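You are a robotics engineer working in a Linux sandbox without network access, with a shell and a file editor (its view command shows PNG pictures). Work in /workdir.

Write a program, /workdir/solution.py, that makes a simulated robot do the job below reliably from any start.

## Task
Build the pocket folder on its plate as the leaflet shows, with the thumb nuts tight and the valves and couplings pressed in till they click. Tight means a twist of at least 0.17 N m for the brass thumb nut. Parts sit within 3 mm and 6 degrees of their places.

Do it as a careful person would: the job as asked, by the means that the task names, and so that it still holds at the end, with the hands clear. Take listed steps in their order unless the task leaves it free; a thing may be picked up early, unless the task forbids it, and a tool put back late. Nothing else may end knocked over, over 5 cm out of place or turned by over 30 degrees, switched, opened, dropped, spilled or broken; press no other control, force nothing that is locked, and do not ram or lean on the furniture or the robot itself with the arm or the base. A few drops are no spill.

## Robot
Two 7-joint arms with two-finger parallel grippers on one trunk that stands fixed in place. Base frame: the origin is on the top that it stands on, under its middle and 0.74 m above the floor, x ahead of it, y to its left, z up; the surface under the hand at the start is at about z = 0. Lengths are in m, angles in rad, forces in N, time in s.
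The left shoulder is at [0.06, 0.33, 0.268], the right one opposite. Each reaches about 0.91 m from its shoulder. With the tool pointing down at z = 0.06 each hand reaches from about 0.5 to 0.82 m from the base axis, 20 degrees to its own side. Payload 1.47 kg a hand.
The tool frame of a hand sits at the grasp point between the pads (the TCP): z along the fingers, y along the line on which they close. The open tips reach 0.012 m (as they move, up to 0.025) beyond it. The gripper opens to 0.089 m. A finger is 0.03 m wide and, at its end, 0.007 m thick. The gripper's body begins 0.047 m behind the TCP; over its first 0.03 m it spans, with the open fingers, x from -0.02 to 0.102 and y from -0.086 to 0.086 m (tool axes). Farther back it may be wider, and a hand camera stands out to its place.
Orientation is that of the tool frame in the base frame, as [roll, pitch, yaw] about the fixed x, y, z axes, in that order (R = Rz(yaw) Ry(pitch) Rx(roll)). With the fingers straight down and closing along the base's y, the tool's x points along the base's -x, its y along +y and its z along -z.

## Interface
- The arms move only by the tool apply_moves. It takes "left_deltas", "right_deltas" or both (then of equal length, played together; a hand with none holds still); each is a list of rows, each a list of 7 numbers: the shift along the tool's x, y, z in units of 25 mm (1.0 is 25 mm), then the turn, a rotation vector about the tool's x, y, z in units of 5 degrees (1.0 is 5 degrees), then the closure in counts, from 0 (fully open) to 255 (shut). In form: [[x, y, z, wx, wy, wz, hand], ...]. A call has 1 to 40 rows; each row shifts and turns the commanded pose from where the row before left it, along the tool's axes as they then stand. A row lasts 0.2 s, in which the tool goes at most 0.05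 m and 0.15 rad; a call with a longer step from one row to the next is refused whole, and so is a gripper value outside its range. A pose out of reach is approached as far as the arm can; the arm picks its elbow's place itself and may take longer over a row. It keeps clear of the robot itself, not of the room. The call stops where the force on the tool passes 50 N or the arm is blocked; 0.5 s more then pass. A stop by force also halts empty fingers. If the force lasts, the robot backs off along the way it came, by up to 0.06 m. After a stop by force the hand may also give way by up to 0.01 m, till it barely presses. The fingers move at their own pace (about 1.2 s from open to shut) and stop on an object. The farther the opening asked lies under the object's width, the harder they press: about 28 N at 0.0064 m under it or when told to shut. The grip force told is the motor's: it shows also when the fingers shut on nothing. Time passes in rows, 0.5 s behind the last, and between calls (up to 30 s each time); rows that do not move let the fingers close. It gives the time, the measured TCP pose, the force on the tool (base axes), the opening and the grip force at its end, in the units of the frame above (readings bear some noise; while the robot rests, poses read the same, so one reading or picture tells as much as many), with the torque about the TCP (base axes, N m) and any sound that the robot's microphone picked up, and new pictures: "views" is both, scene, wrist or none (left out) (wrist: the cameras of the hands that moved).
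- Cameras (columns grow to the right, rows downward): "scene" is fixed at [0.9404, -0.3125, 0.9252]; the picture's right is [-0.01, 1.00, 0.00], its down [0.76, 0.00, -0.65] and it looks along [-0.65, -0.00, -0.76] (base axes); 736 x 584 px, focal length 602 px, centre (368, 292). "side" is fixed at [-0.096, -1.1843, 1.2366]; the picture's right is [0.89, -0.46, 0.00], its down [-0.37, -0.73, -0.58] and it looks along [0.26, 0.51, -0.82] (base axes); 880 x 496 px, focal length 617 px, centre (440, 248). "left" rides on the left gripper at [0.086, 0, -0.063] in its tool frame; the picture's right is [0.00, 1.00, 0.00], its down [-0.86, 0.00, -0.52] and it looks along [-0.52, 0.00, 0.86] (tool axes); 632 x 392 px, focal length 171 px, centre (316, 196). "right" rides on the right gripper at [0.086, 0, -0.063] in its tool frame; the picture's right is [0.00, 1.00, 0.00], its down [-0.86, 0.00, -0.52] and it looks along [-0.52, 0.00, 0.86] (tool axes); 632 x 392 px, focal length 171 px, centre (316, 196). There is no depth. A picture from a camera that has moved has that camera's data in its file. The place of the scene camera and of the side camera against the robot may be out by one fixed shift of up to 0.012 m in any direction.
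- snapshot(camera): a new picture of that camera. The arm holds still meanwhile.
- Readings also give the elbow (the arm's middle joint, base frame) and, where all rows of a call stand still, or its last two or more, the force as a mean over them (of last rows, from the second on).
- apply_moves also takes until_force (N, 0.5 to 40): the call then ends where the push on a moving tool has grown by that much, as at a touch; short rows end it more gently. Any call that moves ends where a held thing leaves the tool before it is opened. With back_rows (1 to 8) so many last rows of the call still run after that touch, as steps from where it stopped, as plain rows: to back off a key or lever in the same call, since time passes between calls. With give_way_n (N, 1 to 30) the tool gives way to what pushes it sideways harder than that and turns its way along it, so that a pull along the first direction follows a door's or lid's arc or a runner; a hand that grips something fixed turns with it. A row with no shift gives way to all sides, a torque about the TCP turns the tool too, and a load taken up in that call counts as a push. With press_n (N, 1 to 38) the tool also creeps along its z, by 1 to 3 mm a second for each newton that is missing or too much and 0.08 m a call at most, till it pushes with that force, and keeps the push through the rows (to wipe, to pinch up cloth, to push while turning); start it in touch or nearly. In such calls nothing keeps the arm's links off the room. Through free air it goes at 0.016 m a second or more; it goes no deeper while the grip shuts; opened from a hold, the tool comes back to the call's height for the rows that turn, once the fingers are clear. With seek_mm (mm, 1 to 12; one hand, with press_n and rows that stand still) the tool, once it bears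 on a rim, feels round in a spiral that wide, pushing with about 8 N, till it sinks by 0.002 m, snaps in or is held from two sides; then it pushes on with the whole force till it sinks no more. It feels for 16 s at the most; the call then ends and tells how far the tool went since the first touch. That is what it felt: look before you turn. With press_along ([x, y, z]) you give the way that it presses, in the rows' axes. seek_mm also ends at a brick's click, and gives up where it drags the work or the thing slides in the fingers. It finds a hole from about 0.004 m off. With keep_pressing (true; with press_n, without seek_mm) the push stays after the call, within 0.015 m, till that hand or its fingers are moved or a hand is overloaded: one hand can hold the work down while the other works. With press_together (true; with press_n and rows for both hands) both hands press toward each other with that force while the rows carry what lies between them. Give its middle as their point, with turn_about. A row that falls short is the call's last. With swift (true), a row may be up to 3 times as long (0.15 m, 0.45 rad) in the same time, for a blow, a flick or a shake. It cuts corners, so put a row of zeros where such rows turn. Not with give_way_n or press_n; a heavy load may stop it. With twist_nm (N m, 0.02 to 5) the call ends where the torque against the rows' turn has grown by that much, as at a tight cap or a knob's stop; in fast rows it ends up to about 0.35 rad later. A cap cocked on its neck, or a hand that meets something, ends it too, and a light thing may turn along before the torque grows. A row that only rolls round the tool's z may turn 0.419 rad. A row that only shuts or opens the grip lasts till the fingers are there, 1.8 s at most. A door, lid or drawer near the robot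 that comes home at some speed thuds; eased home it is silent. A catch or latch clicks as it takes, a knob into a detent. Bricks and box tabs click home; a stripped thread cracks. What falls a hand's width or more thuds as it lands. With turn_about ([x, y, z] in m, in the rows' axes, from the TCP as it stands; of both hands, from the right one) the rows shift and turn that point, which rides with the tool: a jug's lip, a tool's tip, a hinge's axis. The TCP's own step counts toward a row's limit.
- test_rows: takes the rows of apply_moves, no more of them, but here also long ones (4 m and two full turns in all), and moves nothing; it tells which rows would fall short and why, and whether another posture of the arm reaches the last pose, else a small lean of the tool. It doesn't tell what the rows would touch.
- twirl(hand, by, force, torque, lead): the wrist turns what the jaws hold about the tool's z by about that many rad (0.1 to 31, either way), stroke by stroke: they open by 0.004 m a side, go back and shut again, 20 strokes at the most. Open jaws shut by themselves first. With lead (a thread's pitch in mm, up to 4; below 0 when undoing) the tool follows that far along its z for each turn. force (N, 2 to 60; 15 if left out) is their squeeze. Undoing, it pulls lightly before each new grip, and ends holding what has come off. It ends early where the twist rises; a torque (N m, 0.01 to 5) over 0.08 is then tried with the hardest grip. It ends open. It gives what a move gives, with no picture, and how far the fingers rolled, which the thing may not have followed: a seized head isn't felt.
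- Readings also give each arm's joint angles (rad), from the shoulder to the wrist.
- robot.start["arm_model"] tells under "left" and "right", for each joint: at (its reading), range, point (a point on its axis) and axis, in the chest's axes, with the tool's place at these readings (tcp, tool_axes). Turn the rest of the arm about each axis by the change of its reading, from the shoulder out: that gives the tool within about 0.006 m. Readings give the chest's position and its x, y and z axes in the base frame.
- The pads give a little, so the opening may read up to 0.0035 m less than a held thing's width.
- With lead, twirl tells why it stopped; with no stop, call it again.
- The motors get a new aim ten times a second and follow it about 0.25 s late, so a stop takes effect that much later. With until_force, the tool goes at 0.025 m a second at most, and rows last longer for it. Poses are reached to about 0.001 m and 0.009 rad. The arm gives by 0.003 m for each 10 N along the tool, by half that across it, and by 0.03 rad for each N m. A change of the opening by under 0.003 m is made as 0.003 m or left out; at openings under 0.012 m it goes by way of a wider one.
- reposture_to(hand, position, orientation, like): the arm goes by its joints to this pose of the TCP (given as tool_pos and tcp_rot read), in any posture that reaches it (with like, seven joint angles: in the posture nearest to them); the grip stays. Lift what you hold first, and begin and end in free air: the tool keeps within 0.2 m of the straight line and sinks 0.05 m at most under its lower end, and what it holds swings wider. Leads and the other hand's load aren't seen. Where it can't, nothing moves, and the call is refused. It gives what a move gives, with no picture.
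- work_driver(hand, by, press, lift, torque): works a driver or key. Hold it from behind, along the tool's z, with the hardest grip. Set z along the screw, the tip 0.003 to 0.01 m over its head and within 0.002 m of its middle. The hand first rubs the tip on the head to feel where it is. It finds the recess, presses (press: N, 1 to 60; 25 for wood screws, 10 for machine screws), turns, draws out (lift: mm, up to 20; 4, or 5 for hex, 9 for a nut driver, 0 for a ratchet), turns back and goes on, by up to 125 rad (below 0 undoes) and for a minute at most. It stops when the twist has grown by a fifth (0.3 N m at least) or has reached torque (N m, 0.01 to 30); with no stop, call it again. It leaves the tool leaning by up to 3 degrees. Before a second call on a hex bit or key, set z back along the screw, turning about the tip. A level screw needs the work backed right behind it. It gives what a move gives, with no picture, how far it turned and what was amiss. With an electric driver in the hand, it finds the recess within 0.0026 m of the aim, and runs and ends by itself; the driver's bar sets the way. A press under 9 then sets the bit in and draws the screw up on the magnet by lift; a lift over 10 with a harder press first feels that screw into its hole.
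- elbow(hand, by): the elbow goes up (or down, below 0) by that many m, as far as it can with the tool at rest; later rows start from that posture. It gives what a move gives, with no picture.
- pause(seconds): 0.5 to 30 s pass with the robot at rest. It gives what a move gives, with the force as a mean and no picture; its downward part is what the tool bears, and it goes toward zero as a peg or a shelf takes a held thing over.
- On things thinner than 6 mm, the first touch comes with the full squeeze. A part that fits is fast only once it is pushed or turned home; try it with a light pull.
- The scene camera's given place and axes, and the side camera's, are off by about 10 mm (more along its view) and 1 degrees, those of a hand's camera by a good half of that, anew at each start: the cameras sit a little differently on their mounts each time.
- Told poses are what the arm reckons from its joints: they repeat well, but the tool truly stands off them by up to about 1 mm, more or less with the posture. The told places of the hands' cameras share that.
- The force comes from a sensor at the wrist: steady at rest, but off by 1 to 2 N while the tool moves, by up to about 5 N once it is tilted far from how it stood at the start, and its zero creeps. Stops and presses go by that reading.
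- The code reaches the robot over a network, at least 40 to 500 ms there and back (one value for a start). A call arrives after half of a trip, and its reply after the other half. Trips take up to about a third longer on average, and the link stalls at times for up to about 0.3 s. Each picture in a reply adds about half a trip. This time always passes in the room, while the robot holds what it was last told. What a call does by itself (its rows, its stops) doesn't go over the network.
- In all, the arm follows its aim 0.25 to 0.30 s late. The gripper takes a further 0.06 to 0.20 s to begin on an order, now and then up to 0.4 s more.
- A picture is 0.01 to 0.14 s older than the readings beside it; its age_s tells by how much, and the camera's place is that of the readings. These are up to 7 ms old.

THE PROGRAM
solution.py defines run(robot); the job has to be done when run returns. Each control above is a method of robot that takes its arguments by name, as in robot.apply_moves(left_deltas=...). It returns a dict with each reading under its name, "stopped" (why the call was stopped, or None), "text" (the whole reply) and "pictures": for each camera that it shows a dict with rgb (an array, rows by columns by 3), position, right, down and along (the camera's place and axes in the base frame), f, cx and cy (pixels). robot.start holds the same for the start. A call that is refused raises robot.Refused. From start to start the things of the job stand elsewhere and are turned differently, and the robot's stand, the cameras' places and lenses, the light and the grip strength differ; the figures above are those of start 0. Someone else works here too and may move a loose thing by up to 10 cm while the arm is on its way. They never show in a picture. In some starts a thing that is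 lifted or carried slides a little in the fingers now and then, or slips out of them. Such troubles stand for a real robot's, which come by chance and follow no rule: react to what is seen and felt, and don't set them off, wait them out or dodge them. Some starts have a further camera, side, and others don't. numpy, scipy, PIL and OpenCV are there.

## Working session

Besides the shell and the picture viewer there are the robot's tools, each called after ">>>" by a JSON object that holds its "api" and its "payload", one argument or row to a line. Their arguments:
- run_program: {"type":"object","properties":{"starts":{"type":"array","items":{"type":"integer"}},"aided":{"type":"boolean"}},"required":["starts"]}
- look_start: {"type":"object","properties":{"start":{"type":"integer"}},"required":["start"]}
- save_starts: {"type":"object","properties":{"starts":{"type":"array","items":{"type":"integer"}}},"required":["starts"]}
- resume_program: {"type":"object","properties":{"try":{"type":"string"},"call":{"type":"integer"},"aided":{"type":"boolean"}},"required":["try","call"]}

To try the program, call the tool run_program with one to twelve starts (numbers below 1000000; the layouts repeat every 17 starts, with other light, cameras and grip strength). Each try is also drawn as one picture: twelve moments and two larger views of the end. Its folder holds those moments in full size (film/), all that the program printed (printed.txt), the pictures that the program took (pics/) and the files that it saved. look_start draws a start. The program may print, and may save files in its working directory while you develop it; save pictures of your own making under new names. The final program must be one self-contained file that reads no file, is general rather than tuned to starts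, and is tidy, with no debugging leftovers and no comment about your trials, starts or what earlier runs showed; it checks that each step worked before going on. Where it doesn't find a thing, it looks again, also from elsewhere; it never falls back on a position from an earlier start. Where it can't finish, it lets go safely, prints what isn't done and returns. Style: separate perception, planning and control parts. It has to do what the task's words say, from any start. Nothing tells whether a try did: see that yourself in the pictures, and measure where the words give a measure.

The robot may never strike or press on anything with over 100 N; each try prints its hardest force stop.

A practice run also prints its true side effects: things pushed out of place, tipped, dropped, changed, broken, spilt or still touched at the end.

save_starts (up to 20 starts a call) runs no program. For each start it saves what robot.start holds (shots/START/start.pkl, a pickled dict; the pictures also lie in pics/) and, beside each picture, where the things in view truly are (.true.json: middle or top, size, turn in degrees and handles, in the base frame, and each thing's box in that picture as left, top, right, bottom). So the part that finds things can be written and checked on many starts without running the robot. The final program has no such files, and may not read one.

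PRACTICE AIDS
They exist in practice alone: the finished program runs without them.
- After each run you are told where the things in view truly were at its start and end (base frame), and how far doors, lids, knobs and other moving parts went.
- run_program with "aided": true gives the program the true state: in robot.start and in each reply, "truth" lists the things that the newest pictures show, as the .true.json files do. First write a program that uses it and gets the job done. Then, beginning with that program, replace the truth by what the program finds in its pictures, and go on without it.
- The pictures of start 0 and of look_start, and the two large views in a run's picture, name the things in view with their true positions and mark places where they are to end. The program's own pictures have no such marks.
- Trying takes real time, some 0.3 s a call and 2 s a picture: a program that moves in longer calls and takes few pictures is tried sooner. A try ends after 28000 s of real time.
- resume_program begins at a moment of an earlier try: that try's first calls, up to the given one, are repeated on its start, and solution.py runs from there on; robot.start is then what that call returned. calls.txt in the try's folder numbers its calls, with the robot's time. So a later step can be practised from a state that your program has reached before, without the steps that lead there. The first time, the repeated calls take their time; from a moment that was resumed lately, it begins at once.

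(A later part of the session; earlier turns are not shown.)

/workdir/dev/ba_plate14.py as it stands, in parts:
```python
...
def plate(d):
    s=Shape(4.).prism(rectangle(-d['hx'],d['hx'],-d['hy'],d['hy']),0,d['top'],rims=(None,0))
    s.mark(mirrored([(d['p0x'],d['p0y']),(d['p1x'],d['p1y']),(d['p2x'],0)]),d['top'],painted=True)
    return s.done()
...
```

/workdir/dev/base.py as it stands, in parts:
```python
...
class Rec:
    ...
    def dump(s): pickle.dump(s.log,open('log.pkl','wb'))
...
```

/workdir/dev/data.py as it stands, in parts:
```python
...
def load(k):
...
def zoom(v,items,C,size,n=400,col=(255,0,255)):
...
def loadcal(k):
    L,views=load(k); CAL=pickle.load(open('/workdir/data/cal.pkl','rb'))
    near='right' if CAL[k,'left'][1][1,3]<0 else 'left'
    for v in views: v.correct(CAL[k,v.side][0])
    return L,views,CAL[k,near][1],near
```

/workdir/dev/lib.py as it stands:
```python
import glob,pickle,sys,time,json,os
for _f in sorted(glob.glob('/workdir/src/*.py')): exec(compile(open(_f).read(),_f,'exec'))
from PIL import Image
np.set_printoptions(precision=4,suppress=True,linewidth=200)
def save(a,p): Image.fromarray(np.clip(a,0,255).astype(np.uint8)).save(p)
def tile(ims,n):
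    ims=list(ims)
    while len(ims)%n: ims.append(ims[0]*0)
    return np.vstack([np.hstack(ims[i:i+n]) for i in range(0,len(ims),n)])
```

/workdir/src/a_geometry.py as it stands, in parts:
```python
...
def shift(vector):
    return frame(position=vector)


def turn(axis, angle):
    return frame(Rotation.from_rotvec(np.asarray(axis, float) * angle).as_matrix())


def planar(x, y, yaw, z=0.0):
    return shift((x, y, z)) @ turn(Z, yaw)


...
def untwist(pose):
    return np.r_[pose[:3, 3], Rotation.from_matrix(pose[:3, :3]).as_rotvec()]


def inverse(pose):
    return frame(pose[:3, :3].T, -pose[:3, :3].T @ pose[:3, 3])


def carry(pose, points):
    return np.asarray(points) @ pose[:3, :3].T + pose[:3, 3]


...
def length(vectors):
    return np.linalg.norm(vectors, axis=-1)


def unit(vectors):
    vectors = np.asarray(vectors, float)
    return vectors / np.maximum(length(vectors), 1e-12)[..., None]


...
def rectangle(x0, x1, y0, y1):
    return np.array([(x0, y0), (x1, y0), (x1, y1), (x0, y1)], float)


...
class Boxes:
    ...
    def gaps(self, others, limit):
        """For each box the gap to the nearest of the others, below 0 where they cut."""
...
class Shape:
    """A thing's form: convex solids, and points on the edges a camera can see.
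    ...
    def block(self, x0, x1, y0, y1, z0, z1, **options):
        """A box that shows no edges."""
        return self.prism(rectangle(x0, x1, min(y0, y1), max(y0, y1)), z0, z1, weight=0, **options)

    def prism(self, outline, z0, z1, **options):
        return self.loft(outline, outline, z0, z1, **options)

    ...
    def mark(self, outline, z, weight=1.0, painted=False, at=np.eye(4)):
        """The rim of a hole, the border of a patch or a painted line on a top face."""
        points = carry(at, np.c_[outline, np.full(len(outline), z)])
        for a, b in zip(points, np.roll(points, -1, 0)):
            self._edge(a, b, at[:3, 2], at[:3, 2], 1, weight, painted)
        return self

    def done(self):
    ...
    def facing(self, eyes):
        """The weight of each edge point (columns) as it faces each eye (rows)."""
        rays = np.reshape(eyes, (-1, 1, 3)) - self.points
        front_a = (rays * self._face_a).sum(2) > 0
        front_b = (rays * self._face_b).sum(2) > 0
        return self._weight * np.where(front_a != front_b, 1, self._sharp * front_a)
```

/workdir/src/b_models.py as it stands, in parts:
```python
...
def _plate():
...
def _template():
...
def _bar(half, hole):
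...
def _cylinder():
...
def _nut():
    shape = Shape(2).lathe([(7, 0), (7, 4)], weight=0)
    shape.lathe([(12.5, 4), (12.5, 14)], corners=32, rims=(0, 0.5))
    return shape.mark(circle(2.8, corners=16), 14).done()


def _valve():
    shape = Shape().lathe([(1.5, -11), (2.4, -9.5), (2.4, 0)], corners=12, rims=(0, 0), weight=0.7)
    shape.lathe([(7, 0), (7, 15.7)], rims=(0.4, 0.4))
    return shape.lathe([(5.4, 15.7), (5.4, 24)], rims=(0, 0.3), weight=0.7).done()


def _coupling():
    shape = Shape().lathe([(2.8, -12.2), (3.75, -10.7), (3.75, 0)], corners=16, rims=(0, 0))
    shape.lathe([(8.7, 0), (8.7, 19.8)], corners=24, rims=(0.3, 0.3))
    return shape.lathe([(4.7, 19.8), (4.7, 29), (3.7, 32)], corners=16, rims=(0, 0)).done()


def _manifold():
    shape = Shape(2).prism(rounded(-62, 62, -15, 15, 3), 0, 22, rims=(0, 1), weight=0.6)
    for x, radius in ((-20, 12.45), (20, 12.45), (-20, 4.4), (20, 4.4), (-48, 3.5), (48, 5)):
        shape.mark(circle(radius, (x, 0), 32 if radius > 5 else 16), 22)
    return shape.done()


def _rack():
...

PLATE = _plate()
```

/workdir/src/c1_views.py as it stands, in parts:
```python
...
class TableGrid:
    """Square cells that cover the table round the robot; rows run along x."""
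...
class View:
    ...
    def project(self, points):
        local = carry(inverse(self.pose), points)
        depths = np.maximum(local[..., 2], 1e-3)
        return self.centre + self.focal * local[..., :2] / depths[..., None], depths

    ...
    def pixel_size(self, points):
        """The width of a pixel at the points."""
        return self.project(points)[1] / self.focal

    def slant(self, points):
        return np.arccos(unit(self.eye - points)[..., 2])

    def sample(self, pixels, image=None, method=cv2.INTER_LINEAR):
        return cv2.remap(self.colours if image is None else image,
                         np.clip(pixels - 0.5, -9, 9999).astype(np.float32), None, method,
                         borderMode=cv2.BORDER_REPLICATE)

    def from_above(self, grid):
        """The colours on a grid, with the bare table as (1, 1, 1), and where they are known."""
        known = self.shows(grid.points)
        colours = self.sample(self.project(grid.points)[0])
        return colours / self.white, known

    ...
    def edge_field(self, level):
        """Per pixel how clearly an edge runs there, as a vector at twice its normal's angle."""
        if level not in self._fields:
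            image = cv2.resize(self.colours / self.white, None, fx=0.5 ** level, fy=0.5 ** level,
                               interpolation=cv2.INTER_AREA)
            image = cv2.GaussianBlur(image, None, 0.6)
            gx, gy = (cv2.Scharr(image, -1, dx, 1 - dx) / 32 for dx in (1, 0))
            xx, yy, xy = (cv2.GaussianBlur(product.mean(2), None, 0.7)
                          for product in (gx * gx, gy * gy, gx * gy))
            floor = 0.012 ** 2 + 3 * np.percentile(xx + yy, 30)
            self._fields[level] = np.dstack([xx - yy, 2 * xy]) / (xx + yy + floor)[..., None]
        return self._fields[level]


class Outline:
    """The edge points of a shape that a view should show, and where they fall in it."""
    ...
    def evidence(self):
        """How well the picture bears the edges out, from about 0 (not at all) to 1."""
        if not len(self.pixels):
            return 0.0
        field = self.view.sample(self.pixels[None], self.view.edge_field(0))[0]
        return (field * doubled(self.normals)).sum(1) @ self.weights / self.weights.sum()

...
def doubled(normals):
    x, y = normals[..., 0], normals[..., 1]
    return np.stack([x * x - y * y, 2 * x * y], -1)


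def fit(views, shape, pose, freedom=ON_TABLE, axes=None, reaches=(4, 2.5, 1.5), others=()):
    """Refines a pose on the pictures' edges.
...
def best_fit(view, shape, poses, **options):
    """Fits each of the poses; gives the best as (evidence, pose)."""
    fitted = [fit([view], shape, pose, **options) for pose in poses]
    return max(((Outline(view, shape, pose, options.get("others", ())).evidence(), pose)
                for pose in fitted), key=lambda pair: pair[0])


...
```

View /workdir/pics/a.png

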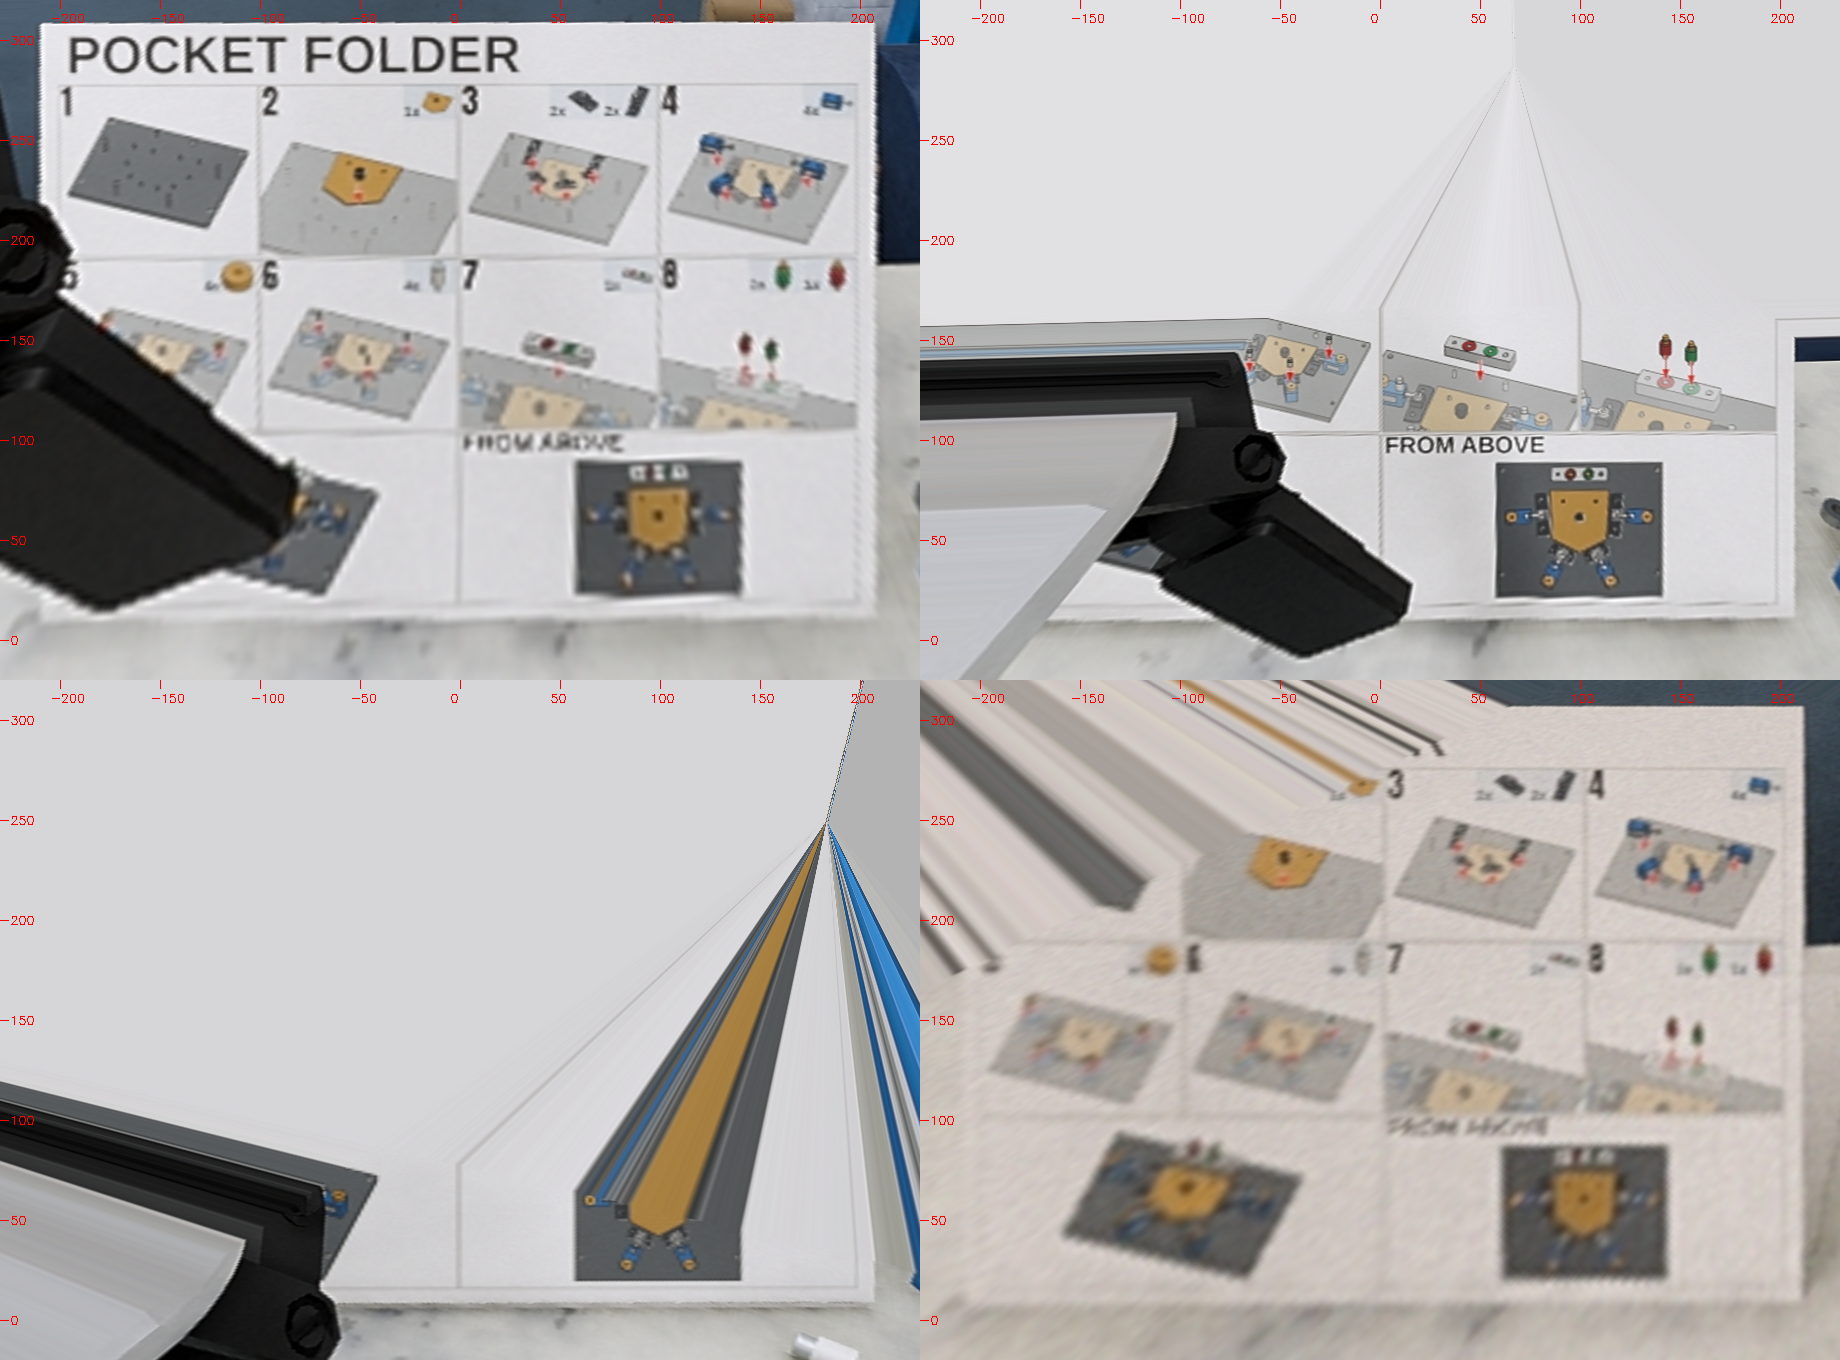

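```bash
cd /workdir; python - <<'E'
p='/workdir/src/b_models.py'; s=open(p).read()
s=s[:s.index("PLATE = _plate()")]
s+='''def _leaflet():
    """The leaflet on its stand: x points away from the plate, the origin is at its foot."""
    page = turn(Z, -90 * DEG) @ turn(X, 60 * DEG)
    shape = Shape(8).prism(rectangle(-209, 209, 10, 308), -3, 0, at=page, weight=0.4, rims=(None, 0))
    for picture in ([(-174.5, 261.5), (-105, 244.5), (-125, 205.5), (-195, 223)],
                    [(-131.2, 95.7), (-40.3, 73.8), (-66, 22.2), (-159.7, 44.7)],
                    rectangle(59, 142, 22, 89)):
        shape.mark(np.array(picture), 0, at=page)
    shape.block(5, 200, -205, 205, 0, 6).block(85, 200, -150, 150, 0, 135)
    return shape.done()


PLATE, LEAFLET = _plate(), _leaflet()
UPRIGHT, LYING = np.eye(4), turn(Y, 90 * DEG)


class Kind:
    """What the things of one kind share.

    tones: the colours that give it away, as a patch round the anchor (mm).
    rests: the ways in which it lies on a flat top.
    """

    def __init__(self, name, count, shape, tones, anchor, rests=(UPRIGHT,), is_round=False):
        self.name, self.count, self.shape, self.tones = name, count, shape, tones
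        self.anchor, self.is_round = np.array(anchor) * MM, is_round
        self.rests = []
        for rest in rests:
            x, y, _ = carry(rest, self.anchor)
            self.rests.append(shift((-x, -y, -carry(rest, shape.corners)[:, 2].min())) @ rest)


RACK = Kind("rack", 1, _rack(), ["wood"], (0, 0, 16))
TEMPLATE = Kind("template", 1, _template(), ["dark"], (0, 0, 18))
LONG_BAR = Kind("long bar", 2, _bar(48, 32), ["dark"], (0, -2, 8))
SHORT_BAR = Kind("short bar", 2, _bar(28, 20), ["dark"], (0, -2, 8))
CYLINDER = Kind("cylinder", 4, _cylinder(), ["blue"], (15, 0, 18))
NUT = Kind("thumb nut", 4, _nut(), ["brass", "light"], (0, 0, 11), is_round=True)
VALVE = Kind("valve", 4, _valve(), ["light"], (0, 0, 8), [LYING], is_round=True)
MANIFOLD = Kind("manifold", 1, _manifold(), ["red"], (-20, 0, 22))
RED_COUPLING = Kind("red coupling", 1, _coupling(), ["red"], (0, 0, 10), [LYING], is_round=True)
GREEN_COUPLING = Kind("green coupling", 1, _coupling(), ["green"], (0, 0, 10), [LYING], is_round=True)
KINDS = [RACK, TEMPLATE, LONG_BAR, SHORT_BAR, CYLINDER, NUT, VALVE, MANIFOLD, RED_COUPLING,
         GREEN_COUPLING]


class Body:
    """A shape at a pose."""

    def __init__(self, shape, pose):
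        self.shape, self.pose = shape, pose

    @property
    def middle(self):
        return carry(self.pose, self.shape.middle)

    @property
    def boxes(self):
        return self.shape.boxes.at(self.pose)

    def hides(self, eye, points, grown=0.0):
        back = inverse(self.pose)
        return self.shape.hides(carry(back, eye), carry(back, points), grown)


class Thing(Body):
    """A loose or fitted part; the grade tells how well it has been seen."""

    def __init__(self, kind, pose, grade=0.0):
        super().__init__(kind.shape, pose)
        self.kind, self.grade = kind, grade
'''
open(p,'w').write(s)
p='/workdir/src/c1_views.py'; s=open(p).read()
s=s.replace('''            self._fields[level] = np.dstack([xx - yy, 2 * xy]) / (xx + yy + floor)[..., None]
''','''            field = np.dstack([xx - yy, 2 * xy]) / (xx + yy + floor)[..., None]
            field[cv2.resize(self._fingers.astype(np.uint8), field.shape[1::-1]) > 0] = 0
            self._fields[level] = np.pad(field[1:-1, 1:-1], ((1, 1), (1, 1), (0, 0)))
''')
s+='''

def search(view, shape, poses, shifts, level):
    """A rough evidence for each of the poses (rows) with each of the shifts (columns)."""
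    some = slice(None, None, len(shape.points) // 260 + 1)
    back = inverse(view.pose)
    shifts = (shifts @ back[:3, :3].T).astype(np.float32)
    eyes = [carry(inverse(pose), view.eye) for pose in poses]
    scores = []
    for pose, weights in zip(poses, shape.facing(eyes)[:, some]):
        seen = weights > 0
        points = carry(back @ pose, shape.points[some][seen])
        tangents = shape.tangents[some][seen] @ (back @ pose)[:3, :3].T
        runs = tangents[:, :2] - points[:, :2] * tangents[:, 2:] / points[:, 2:]
        weights = weights[seen] * length(runs)
        moved = points.astype(np.float32) + shifts[:, None]
        pixels = view.centre + view.focal * moved[..., :2] / np.maximum(moved[..., 2:], 0.01)
        field = view.sample(pixels * 0.5 ** level, view.edge_field(level))
        scores.append(field.reshape(len(shifts), -1)
                      @ (-doubled(unit(runs)) * weights[:, None]).ravel() / weights.sum())
    return np.array(scores)


def lattice(xs, ys):
    return np.array([(x, y, 0) for x in xs for y in ys])


def find_leaflet(views, plate):
    """The leaflet's pose behind the plate, with the evidence for it."""
    poses = [plate @ planar(0.24, 0, yaw) for yaw in np.arange(-20, 21, 2.5) * DEG]
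    shifts = lattice(np.arange(-70, 110, 7), np.arange(-200, 201, 7)) * MM @ plate[:3, :3].T
    scores = sum(search(view, LEAFLET, poses, shifts, 2) for view in views)
    row, column = np.unravel_index(scores.argmax(), scores.shape)
    pose = shift(shifts[column]) @ poses[row]
    pose = fit(views, LEAFLET, pose, np.array([0.02, 0.02, 0.002, 0.2 * DEG, 1 * DEG, 0.2]), pose,
               reaches=(8, 5, 3, 2))
    outlines = [Outline(view, LEAFLET, pose) for view in views]
    return np.average([outline.evidence() for outline in outlines],
                      weights=[outline.share + 1e-6 for outline in outlines]), pose
'''
open(p,'w').write(s)
E
cat > dev/t2.py <<'E'
exec(open('/workdir/dev/data.py').read())
ims=[];LF={}
for k in range(17,34):
    L,views,P,near=loadcal(k); t=time.time()
    vs=[v for v in views if v.tag=='high' and v.side==near]
    e,B=find_leaflet(vs,P); t=time.time()-t
    vs2=[v for v in views if v.side==near and Outline(v,LEAFLET,B).share>0.15]
    B2=fit(vs2,LEAFLET,B,np.array([0.02, 0.02, 0.002, 0.2 * DEG, 1 * DEG, 0.2]),B); LF[k]=B2
    print(k,round(e,2),round(Outline(vs[0],LEAFLET,B).share,2),np.round(untwist(inverse(P)@B)*1000),np.round(untwist(inverse(P)@B2)*1000),round(t,1))
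    v=vs[0]; u,w=np.meshgrid(np.arange(-230,230,1.5),np.arange(320,-20,-1.5)); pts=carry(B2@turn(Z,-np.pi/2)@turn(X,60*DEG),np.dstack([u,w,u*0])*MM)
    ims.append(v.sample(v.project(pts)[0]).astype(np.uint8))
pickle.dump(LF,open('data/leaf.pkl','wb'))
save(tile(ims,6),'pics/a.png')
E
python dev/t2.py
```

```text
17 0.86 0.93 [237. -10.  -0.   2.  -3.  10.] [237. -11.  -2.  -3.  12.   7.] 0.1
18 0.87 0.94 [232.  31.   0.   1.  -4. -12.] [232.  31.  -1.   5.   1. -12.] 0.1
19 0.91 0.85 [214.  66.  -0.   1.   3.  85.] [215.  66.  -1.   2.   2.  86.] 0.1
20 0.92 0.66 [233. -27.  -0.   1.   1. -37.] [233. -27.  -2.  -4.   5. -40.] 0.1
21 0.89 0.75 [234. -17.   1.   1.   3.  20.] [235. -17.  -2.   3.  -1.  23.] 0.1
22 0.89 0.93 [225. -28.  -0.   1.  -2. -29.] [226. -29.  -3.  -5.  10. -33.] 0.1
23 0.91 0.53 [230.  13.   0.  -0.   6.  -8.] [231.  14.  -3.   9.  11.  -5.] 0.1
24 0.9 0.61 [205.  -9.   1.  -0.  -2. 141.] [206.  -8.  -4.  -3.   3. 137.] 0.1
25 0.87 0.7 [226. -32.  -0.   2.  -0. -65.] [227. -32.  -3.  -3.  12. -69.] 0.1
26 0.86 0.55 [213.  62.  -0.   1.  -1.  54.] [213.  63.  -3.  -1.  15.  51.] 0.1
27 0.85 0.78 [236. -55.  -0.   2.  -6.  -4.] [236. -55.  -2.   2.  -8.  -4.] 0.1
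28 0.93 0.64 [228. -13.   0.   2.   2. -20.] [228. -13.  -2.  -3.  -9. -20.] 0.1
29 0.88 0.76 [224. -16.   0.   1.  -0.  34.] [225. -16.  -2.   5.   3.  37.] 0.1
30 0.91 0.71 [224. -14.  -0.   1.  -1.  31.] [224. -14.  -1.   7.   0.  33.] 0.1
31 0.91 0.63 [205.  12.  -1.  -1.   2.  63.] [206.  13.  -2.   0.  -4.  61.] 0.1
32 0.92 0.72 [201.  -3.  -1.   3.   2.  -2.] [202.  -3.  -3.  -1.   1.  -4.] 0.1
33 0.9 0.97 [183. -14.  -1.   0.   2.  -6.] [183. -14.  -2.   1.   3.  -7.] 0.1
```

View /workdir/pics/a.png

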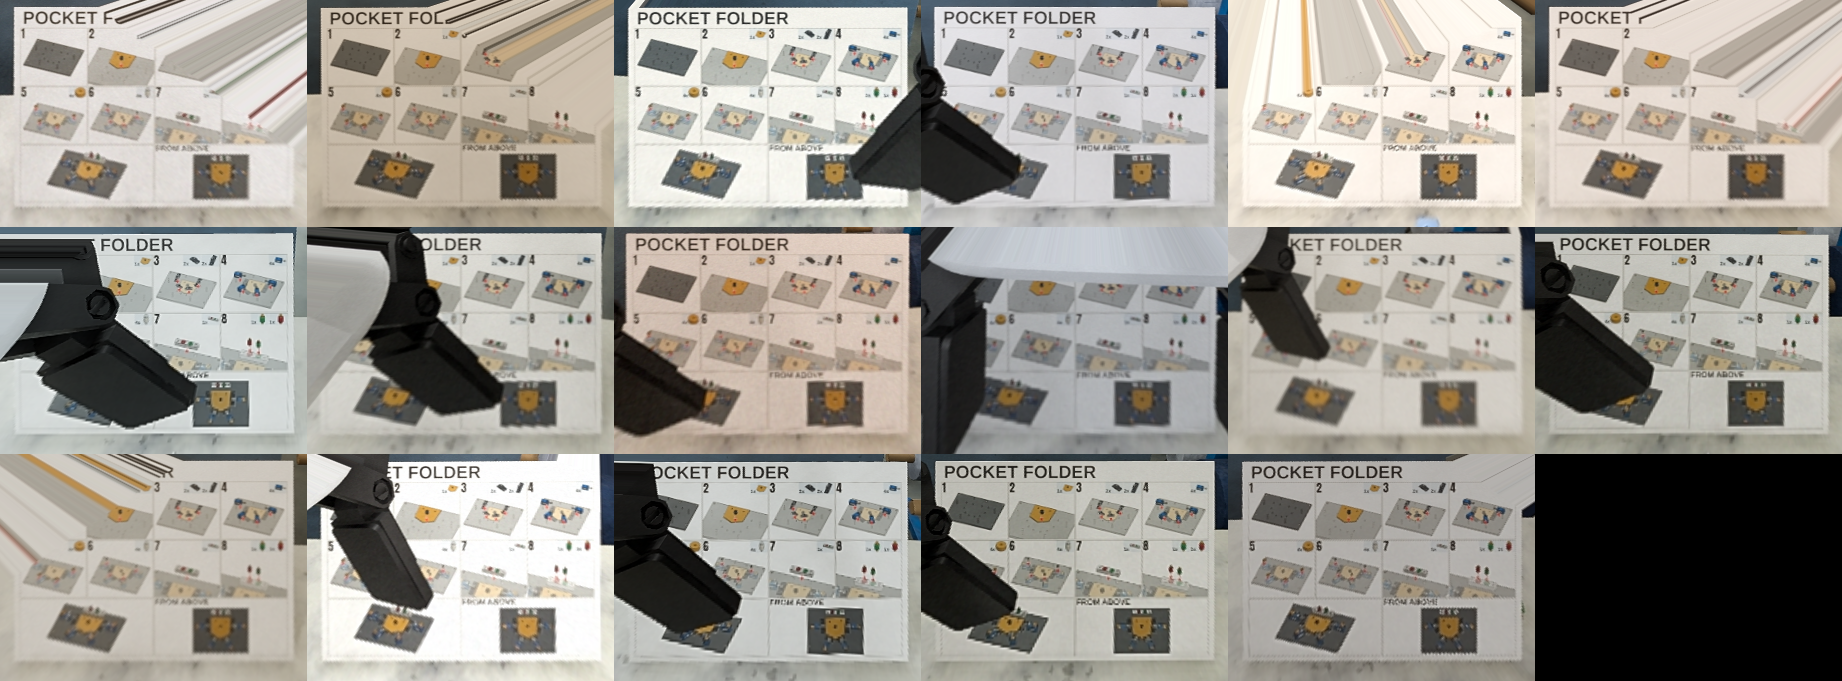

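```bash
cd /workdir; sed -i 's/    page = turn(Z, -90 \* DEG) @ turn(X, 60 \* DEG)/    page = shift((0, 0, -2)) @ turn(Z, -90 * DEG) @ turn(X, 60 * DEG)/' src/b_models.py
sed -i 's/np.arange(-70, 110, 7)/np.arange(-84, 110, 7)/' src/c1_views.py
cat > src/c2_things.py <<'E'


# For each tone: its strength in a colour, the size of its patches, and the least that counts.
TONES = {
    "blue": (lambda r, g, b: (b - r) / (r + g + b + 0.3), 34 * MM, 0.1),
    "red": (lambda r, g, b: (r - g - np.abs(g - b)) / (r + g + b + 0.3), 18 * MM, 0.05),
    "green": (lambda r, g, b: (g - np.maximum(r, b)) / (r + g + b + 0.3), 18 * MM, 0.04),
    "wood": (lambda r, g, b: np.minimum((r - b) / (r + g + b + 0.3), 0.1), 90 * MM, 0.04),
    "dark": (lambda r, g, b: -np.log(np.maximum(r, np.maximum(g, b)) + 0.2), 28 * MM, 0.2),
    "brass": (lambda r, g, b: (np.minimum(r, g) - b) / (r + g + b + 0.3), 24 * MM, 0.04),
    "light": (lambda r, g, b: np.log((r + g + b) / 3 + 0.1), 13 * MM, 0.035),
}


def patches(colours, known, grid, tone, most=14):
    """The middles of the patches of a tone in a picture from above, the strongest first."""
    strength, size, least = TONES[tone]
    cells = size / grid.cell
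    image = cv2.GaussianBlur(strength(*np.moveaxis(colours, 2, 0)).astype(np.float32), None, 0.7)
    image[~known] = strength(1.0, 1.0, 1.0)
    image = cv2.morphologyEx(image, cv2.MORPH_TOPHAT, np.ones((int(cells) * 2 + 1,) * 2))
    image = cv2.GaussianBlur(image, None, cells / 3.2)
    peaks = (image == ndimage.maximum_filter(image, int(cells / 2) * 2 + 1)) & (image > least) & known
    return grid.points[peaks][np.argsort(-image[peaks])].astype(float)


def guesses(view, kind, spot, floor):
    """The likeliest poses of a thing whose anchor shows at a spot."""
    pixel = view.pixel_size(spot)
    level = int(np.clip(np.log2(kind.shape.radius / pixel / 12), 0, 2))
    step = pixel * 2 ** level
    reach = np.ceil(max(7 * MM, 0.3 * kind.shape.radius) / step)
    shifts = lattice(*[np.arange(-reach, reach + 1) * step] * 2)
    found = []
    for rest in kind.rests:
        height = floor + carry(rest, kind.anchor)[2]
        x, y, _ = spot + (view.eye - spot) * (height - spot[2]) / (view.eye[2] - spot[2])
        yaws = [0] if kind.is_round and abs(rest[2, 2]) > 0.9 else np.arange(0, 360, 7.5) * DEG
        poses = [planar(x, y, yaw, floor) @ rest for yaw in yaws]
        scores = search(view, kind.shape, poses, shifts, level)
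        best = scores.max(1)
        tops = (best == ndimage.maximum_filter1d(best, 7, mode="wrap"))
        found += [(best[i], shift(shifts[scores[i].argmax()]) @ poses[i]) for i in np.flatnonzero(tops)]
    found.sort(key=lambda pair: -pair[0])
    return [pose for score, pose in found[:3] if score > max(0.27, 0.75 * found[0][0])]


def recognise(view, kind, spot, floor, others):
    """The thing of this kind that shows at a spot, or None."""
    poses = guesses(view, kind, spot, floor)
    if not poses:
        return None
    evidence, pose = best_fit(view, kind.shape, poses, others=others)
    outline = Outline(view, kind.shape, pose, others)
    thing = Thing(kind, pose)
    thing.evidence, thing.share = evidence, outline.share
    thing.support = outline.weights.sum() * (evidence - 0.4)
    return thing if evidence > 0.3 and outline.share > 0.4 else None


def clash(a, b):
    return length(a.middle - b.middle) < a.shape.radius + b.shape.radius \
        and a.boxes.gaps(b.boxes, 0.01).min() < -3 * MM


def detect(view, fixtures, low=TableGrid.LOW, high=TableGrid.HIGH):
    """The loose things that a view shows within a rectangle of the table."""
    grid = TableGrid(2 * MM, 10 * MM, low, high)
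    colours, known = view.from_above(grid)
    found = []
    for tone in TONES:
        spots = patches(colours, known, grid, tone)
        spots = spots[(view.pixel_size(spots) < 3.2 * MM) & (view.slant(spots) < 58 * DEG)]
        for body in fixtures + [thing for thing in found if thing.evidence > 0.7]:
            spots = spots[~body.hides(view.eye, spots - 3 * MM * Z, 1.5 * MM)]
        for spot, kind in itertools.product(spots[:10], KINDS):
            if tone in kind.tones:
                thing = recognise(view, kind, spot, 0.0, fixtures)
                if thing: thing.tone = tone
                found += [thing] if thing else []
    kept = []
    for thing in sorted(found, key=lambda thing: -thing.support):
        if not any(clash(thing, other) for other in kept + fixtures):
            kept.append(thing)
    return kept
E
cat > dev/t3.py <<'E'
exec(open('/workdir/dev/data.py').read())
LF=pickle.load(open('data/leaf.pkl','rb')); OUT={}
for k in map(int,sys.argv[1:]):
    L,views,P,near=loadcal(k); fx=[Body(PLATE,P),Body(LEAFLET,shift((0,0,0.002))@LF[k])]; res=[]; t=time.time()
    for i,v in enumerate(views):
        for th in detect(v,fx): res.append(dict(view=i,side=v.side,kind=th.kind.name,pose=th.pose,e=th.evidence,share=th.share,support=th.support,tone=th.tone,mid=th.middle,px=v.pixel_size(th.middle),slant=v.slant(th.middle)))
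    print(k,len(res),round((time.time()-t)/len(views),2),flush=True)
    pickle.dump(res,open(f'data/det{k}.pkl','wb'))
E
export OMP_NUM_THREADS=1; (python dev/t3.py 17 18 19 20 21 22 23 24 & python dev/t3.py 25 26 27 28 29 30 31 32 33; wait)
cat > dev/t4.py <<'E'
exec(open('/workdir/dev/data.py').read())
N={'pocket template':'template','long folding bar':'long bar','short folding bar':'short bar','air cylinder':'cylinder','air manifold':'manifold','brass thumb nut':'thumb nut','throttle valve':'valve'}
rows={}
for k in range(17,34):
    L=pickle.load(open(f'data/{k}.pkl','rb')); D=pickle.load(open(f'data/det{k}.pkl','rb'))
    if k==17: print(L['start']['truth'][0], [ (t['name']) for t in L['shots'][10]['truth']])
    T={}
    for tr in [L['start']['truth']]+[s['truth'] for s in L['shots']]:
        for t in tr or []: T[(t['name'],tuple(np.round(t['centre'][:2],2)))]=t
    rows[k]=list(T.values())
    from collections import Counter
    print(k,dict(Counter(t['name'] for t in rows[k])))
pickle.dump(rows,open('data/truth.pkl','wb'))
E
python dev/t4.py | cut -c1-400
```

```text
17 135 1.55
25 152 1.73
18 129 1.49
26 156 1.74
19 140 1.89
27 163 1.86
20 134 1.65
28 158 1.93
21 159 1.81
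29 175 1.77
22 140 1.52
30 145 1.76
23 171 1.63
31 149 1.71
24 159 1.72
32 152 1.77
33 147 1.69
{'name': 'pocket template', 'centre': [0.391, 0.017, 0.013], 'size': [0.132, 0.138, 0.025], 'yaw': 21.0, 'tilt': 0, 'foot_top_z': [0.0, 0.025]} ['pocket template', 'long folding bar', 'air cylinder', 'short folding bar', 'air cylinder', 'short folding bar', 'air cylinder', 'long folding bar', 'air cylinder', 'air manifold', 'brass thumb nut', 'throttle valve', 'brass thumb nut', 'throttle valve', 
17 {'pocket template': 1, 'long folding bar': 2, 'air cylinder': 4, 'short folding bar': 2, 'air manifold': 1, 'brass thumb nut': 3, 'throttle valve': 3}
18 {'pocket template': 1, 'long folding bar': 2, 'air cylinder': 4, 'short folding bar': 2, 'air manifold': 1, 'brass thumb nut': 3, 'throttle valve': 3}
19 {'pocket template': 1, 'long folding bar': 2, 'air cylinder': 4, 'short folding bar': 2, 'air manifold': 1, 'brass thumb nut': 3, 'throttle valve': 3}
20 {'pocket template': 1, 'long folding bar': 2, 'air cylinder': 4, 'short folding bar': 2, 'air manifold': 1, 'brass thumb nut': 3, 'throttle valve': 3}
21 {'pocket template': 1, 'long folding bar': 2, 'air cylinder': 4, 'short folding bar': 2, 'air manifold': 1, 'brass thumb nut': 3, 'throttle valve': 3}
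22 {'pocket template': 1, 'long folding bar': 2, 'air cylinder': 4, 'short folding bar': 2, 'air manifold': 1, 'brass thumb nut': 3, 'throttle valve': 3}
23 {'pocket template': 1, 'long folding bar': 2, 'air cylinder': 4, 'short folding bar': 2, 'air manifold': 1, 'brass thumb nut': 3, 'throttle valve': 3}
24 {'pocket template': 1, 'long folding bar': 2, 'air cylinder': 4, 'short folding bar': 2, 'air manifold': 1, 'brass thumb nut': 3, 'throttle valve': 3}
25 {'pocket template': 1, 'long folding bar': 2, 'air cylinder': 4, 'short folding bar': 2, 'air manifold': 1, 'brass thumb nut': 3, 'throttle valve': 3}
26 {'pocket template': 1, 'long folding bar': 2, 'air cylinder': 4, 'short folding bar': 2, 'air manifold': 1, 'brass thumb nut': 4, 'throttle valve': 3}
27 {'pocket template': 1, 'long folding bar': 2, 'air cylinder': 4, 'short folding bar': 2, 'air manifold': 1, 'brass thumb nut': 3, 'throttle valve': 3}
28 {'pocket template': 1, 'long folding bar': 2, 'air cylinder': 4, 'short folding bar': 2, 'air manifold': 1, 'brass thumb nut': 3, 'throttle valve': 3}
29 {'pocket template': 1, 'long folding bar': 2, 'air cylinder': 4, 'short folding bar': 2, 'air manifold': 1, 'brass thumb nut': 3, 'throttle valve': 3}
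30 {'pocket template': 1, 'long folding bar': 2, 'air cylinder': 4, 'short folding bar': 2, 'air manifold': 1, 'brass thumb nut': 3, 'throttle valve': 3}
31 {'pocket template': 1, 'long folding bar': 2, 'air cylinder': 4, 'short folding bar': 2, 'air manifold': 1, 'brass thumb nut': 3, 'throttle valve': 3}
32 {'pocket template': 1, 'long folding bar': 2, 'air cylinder': 4, 'short folding bar': 2, 'air manifold': 1, 'brass thumb nut': 3, 'throttle valve': 3}
33 {'pocket template': 1, 'long folding bar': 2, 'air cylinder': 4, 'short folding bar': 2, 'air manifold': 1, 'brass thumb nut': 3, 'throttle valve': 3}
```

```bash
cd /workdir; cat > dev/t5.py <<'E'
exec(open('/workdir/dev/data.py').read())
N={'pocket template':'template','long folding bar':'long bar','short folding bar':'short bar','air cylinder':'cylinder','air manifold':'manifold','brass thumb nut':'thumb nut','throttle valve':'valve'}
TR=pickle.load(open('data/truth.pkl','rb')); K={k.name:k for k in KINDS}
ALL=[]
for k in range(17,34):
    D=pickle.load(open(f'data/det{k}.pkl','rb')); truth=[(N[t['name']],np.array(t['centre']),t['yaw']) for t in TR[k]]
    for name,kind in K.items():
        while sum(t[0]==name for t in truth)<kind.count:
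            c=[d for d in D if d['kind']==name and not any(t[0]==name and length(t[1][:2]-d['mid'][:2])<0.02 for t in truth)]
            if not c: print('missing',k,name); break
            sc=[sum(max(e['e']-0.45,0) for e in c if length(e['mid']-d['mid'])<0.012)+d['e']*0.1 for d in c]; d=c[np.argmax(sc)]
            truth.append((name,d['mid'],None))
    for d in D:
        m=[t for t in truth if t[0]==d['kind'] and length(t[1][:2]-d['mid'][:2])<0.02]; d['k']=k; d['true']=bool(m); d['t']=m[0] if m else None
    ALL+=D
    for t in truth:
        es=[d['e'] for d in D if d['t'] is t]
        if not es or max(es)<0.65: print('weak',k,t[0],t[1],np.round(es,2))
bins=np.arange(0.3,1.01,0.05); print(' '*22,np.round(bins[:-1]*100).astype(int))
for name in K:
    for tr in (True,False): print('%-15s %-5s'%(name,tr),np.histogram([d['e'] for d in ALL if d['kind']==name and d['true']==tr],bins)[0])
pickle.dump(ALL,open('data/all.pkl','wb'))
bad=sorted([d for d in ALL if not d['true']],key=lambda d:-d['e'])[:96]; ims={}
for k in range(17,34):
    ds=[(i,d) for i,d in enumerate(bad) if d['k']==k]
    if ds:
        L,views,P,near=loadcal(k)
        for i,d in ds:
            sh=K[d['kind']].shape; im=zoom(views[d['view']],[(sh,d['pose'])],d['mid'],sh.radius*3,150); cv2.putText(im,'%s %.2f'%(d['kind'][:8],d['e']),(2,12),0,0.45,(255,255,0)); cv2.putText(im,'%d/%d %.2f'%(k,d['view'],d['share']),(2,146),0,0.45,(255,255,0)); ims[i]=im
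save(tile([ims[i] for i in sorted(ims)],12),'pics/a.png')
E
python dev/t5.py
```

```text
weak 17 valve [ 0.524 -0.49   0.007] [0.49]
weak 17 valve [ 0.132 -0.627  0.007] [0.4]
weak 17 valve [ 0.152 -0.763  0.007] [0.46]
weak 17 valve [0.6088 0.6429 0.007 ] [0.63]
weak 17 red coupling [ 0.5321 -0.5559  0.0087] [0.56 0.64]
weak 17 green coupling [ 0.2388 -0.6652  0.0087] [0.37 0.43 0.49 0.6 ]
weak 18 valve [ 0.145 -0.616  0.007] [0.45]
weak 18 valve [ 0.328 -0.588  0.007] [0.36]
weak 18 valve [ 0.548 -0.609  0.007] [0.33]
weak 18 valve [ 0.1174 -0.3331  0.007 ] [0.57 0.34 0.44]
weak 18 red coupling [ 0.0181 -0.6576  0.0087] [0.51 0.53 0.57]
weak 18 green coupling [ 0.275  -0.6129  0.0087] [0.56 0.65 0.57 0.55]
weak 19 valve [ 0.147 -0.002  0.007] [0.47 0.51]
weak 19 valve [-0.037 -0.105  0.007] []
weak 19 valve [0.207 0.006 0.007] [0.36 0.44 0.48]
weak 19 valve [-0.1762  0.3034  0.007 ] [0.62]
weak 20 short bar [0.225 0.597 0.014] [0.64]
weak 20 valve [ 0.354 -0.213  0.007] [0.41 0.37 0.46 0.49]
weak 20 valve [ 0.439 -0.015  0.007] [0.41 0.45 0.47 0.33]
weak 20 valve [ 0.297 -0.204  0.007] [0.33 0.36 0.46 0.39]
weak 20 valve [0.084  0.2808 0.007 ] [0.37 0.56 0.44]
weak 20 green coupling [ 0.4316 -0.211   0.0087] [0.65 0.38 0.55]
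weak 21 valve [0.609 0.031 0.007] [0.38 0.47]
weak 21 valve [0.518 0.159 0.007] [0.44 0.5  0.46 0.4 ]
weak 21 valve [0.155 0.024 0.007] [0.48]
weak 21 valve [ 0.1553 -0.6     0.007 ] [0.54]
weak 22 valve [ 0.526 -0.586  0.007] [0.41]
weak 22 valve [ 0.246 -0.781  0.007] [0.45]
weak 22 valve [ 0.411 -0.505  0.007] [0.35]
weak 22 valve [0.7    0.6792 0.007 ] [0.57]
weak 22 green coupling [ 0.2023 -0.5913  0.0087] [0.35 0.38 0.5 ]
weak 23 valve [0.52  0.274 0.007] [0.37 0.42 0.42]
weak 23 valve [ 0.57  -0.017  0.007] [0.48]
weak 23 valve [0.511 0.035 0.007] [0.41 0.43]
weak 24 valve [0.075 0.072 0.007] [0.5  0.51]
weak 24 valve [0.314 0.051 0.007] [0.48 0.34 0.49 0.52 0.45 0.35]
weak 24 valve [0.045 0.2   0.007] []
weak 24 valve [ 0.4993 -0.4234  0.007 ] [0.56]
weak 24 red coupling [0.2346 0.0352 0.0087] [0.32 0.42 0.41 0.39]
weak 24 green coupling [0.6548 0.0226 0.0087] [0.57 0.45]
weak 25 valve [ 0.374 -0.209  0.007] [0.52 0.39 0.42 0.44 0.51]
weak 25 valve [ 0.099 -0.153  0.007] [0.49 0.47]
weak 25 valve [0.504 0.12  0.007] [0.37 0.48 0.51]
weak 25 valve [ 0.2272 -0.061   0.007 ] [0.47 0.35 0.59 0.32 0.5 ]
weak 25 red coupling [ 0.168  -0.1354  0.0087] [0.34 0.64 0.46 0.34 0.39 0.6 ]
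weak 26 short bar [0.527 0.566 0.014] [0.57 0.63]
weak 26 valve [ 0.26  -0.228  0.007] [0.44 0.35 0.45]
weak 26 valve [ 0.365 -0.476  0.007] [0.32]
weak 26 valve [ 0.512 -0.335  0.007] [0.36 0.36]
weak 26 valve [0.2401 1.0706 0.007 ] [0.61]
weak 26 red coupling [ 0.3819 -0.1518  0.0087] [0.38 0.41 0.52 0.33 0.39]
weak 26 green coupling [ 0.5763 -0.1457  0.0087] [0.63 0.37 0.58 0.58 0.55]
weak 27 valve [ 0.474 -0.16   0.007] [0.41 0.4  0.43 0.51 0.52]
weak 27 valve [ 0.375 -0.096  0.007] [0.48 0.47 0.36 0.48]
weak 27 valve [ 0.175 -0.41   0.007] [0.47]
weak 27 valve [ 0.3371 -0.1244  0.007 ] [0.54 0.47 0.48]
weak 27 red coupling [ 0.2909 -0.3604  0.0087] [0.45 0.36 0.56 0.56 0.62 0.52]
weak 28 valve [ 0.136 -0.068  0.007] [0.37 0.45]
weak 28 valve [ 0.191 -0.189  0.007] [0.4  0.46]
weak 28 valve [0.517 0.163 0.007] [0.49 0.53 0.54 0.31]
weak 28 valve [ 0.8854 -0.1694  0.007 ] [0.54]
weak 29 valve [0.517 0.058 0.007] [0.45 0.42]
weak 29 valve [ 0.467 -0.125  0.007] [0.47 0.44 0.44]
weak 29 valve [0.208 0.03  0.007] [0.32 0.51 0.4  0.42 0.34]
weak 29 valve [ 0.5025 -0.4208  0.007 ] [0.57]
weak 29 red coupling [0.3198 0.0158 0.0087] [0.4  0.45 0.63 0.42 0.41 0.33 0.42 0.49]
weak 29 green coupling [ 0.1984 -0.0647  0.0087] [0.37 0.34 0.43 0.55 0.46]
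weak 30 valve [ 0.116 -0.22   0.007] [0.42 0.39 0.36]
weak 30 valve [ 0.107 -0.084  0.007] []
weak 30 valve [ 0.185 -0.426  0.007] [0.45]
weak 30 valve [0.2393 1.074  0.007 ] [0.61]
weak 30 red coupling [ 0.4936 -0.0932  0.0087] [0.37 0.59 0.46 0.4  0.43 0.51]
weak 31 valve [ 0.137 -0.082  0.007] [0.53]
weak 31 valve [ 0.349 -0.23   0.007] [0.38 0.47 0.48 0.48]
weak 31 valve [ 0.28  -0.044  0.007] [0.5  0.49]
weak 31 valve [ 0.7882 -0.3021  0.007 ] [0.53 0.37]
weak 31 red coupling [ 0.5653 -0.1494  0.0087] [0.43 0.54 0.34 0.49 0.56 0.58]
weak 31 green coupling [0.0608 0.1538 0.0087] [0.33 0.54 0.63 0.61]
weak 32 valve [ 0.326 -0.094  0.007] [0.32 0.41]
weak 32 valve [ 0.531 -0.157  0.007] [0.42 0.38]
weak 32 valve [ 0.352 -0.159  0.007] [0.42 0.46]
weak 32 valve [ 0.4901 -0.0168  0.007 ] [0.49 0.48]
weak 32 red coupling [ 0.263  -0.0838  0.0087] [0.35 0.59 0.31 0.55 0.59 0.42 0.42]
weak 33 valve [ 0.401 -0.302  0.007] [0.31 0.38 0.39 0.51]
weak 33 valve [ 0.363 -0.235  0.007] [0.37 0.53 0.51]
weak 33 valve [ 0.22  -0.244  0.007] [0.42]
weak 33 valve [ 0.3839 -0.2302  0.007 ] [0.53]
weak 33 green coupling [ 0.5924 -0.0944  0.0087] [0.4  0.52 0.62 0.62]
                       [30 35 40 45 50 55 60 65 70 75 80 85 90 95]
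rack            True  [ 1  1  2  2  5 10 13 18  2 15 12 12  3  0]
rack            False [10  4  3  1  3  0  0  0  0  1  0  0  0  0]
template        True  [ 0  0  0  0  0  0  0  1  0  2  9 34 19  0]
template        False [8 3 0 1 0 0 0 0 0 0 1 0 0 0]
long bar        True  [ 0  0  0  0  1  1  9 18 37 42  8  4  0  0]
long bar        False [63 35 28 27 18  5  2  2  0  0  0  0  0  0]
short bar       True  [ 0  0  3  2  3 10 18 28 41  3  5  0  0  0]
short bar       False [29  9 13  8 14  4  7  1  1  1  0  0  0  0]
cylinder        True  [  0   0   0   1   4  22  52  31  31  62 104   5   0   0]
cylinder        False [8 7 3 2 0 1 3 0 0 1 0 0 0 0]
thumb nut       True  [  0   1   3   4   8  15  11  27  64  58 113  65   0   0]
thumb nut       False [43 43 34 20  6  1  0  2  1  0  1  0  0  0]
valve           True  [15 26 32 41 21  6  5  1  0  0  0  0  0  0]
valve           False [220 152 118  72  45   9   0   0   0   0   0   0   0   0]
manifold        True  [ 0  0  0  0  0  0  1  4  2  7 13 12  7  0]
manifold        False [0 0 0 1 0 0 0 0 0 0 0 0 0 0]
red coupling    True  [ 9  9 25  7  9 14  8  3  4  0  0  0  0  0]
red coupling    False [4 4 7 2 5 2 0 0 0 0 0 0 0 0]
green coupling  True  [ 5 12  5  6  8 12  9  8  2  0  1  0  0  0]
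green coupling  False [3 7 2 4 1 4 0 0 0 0 0 0 0 0]
```

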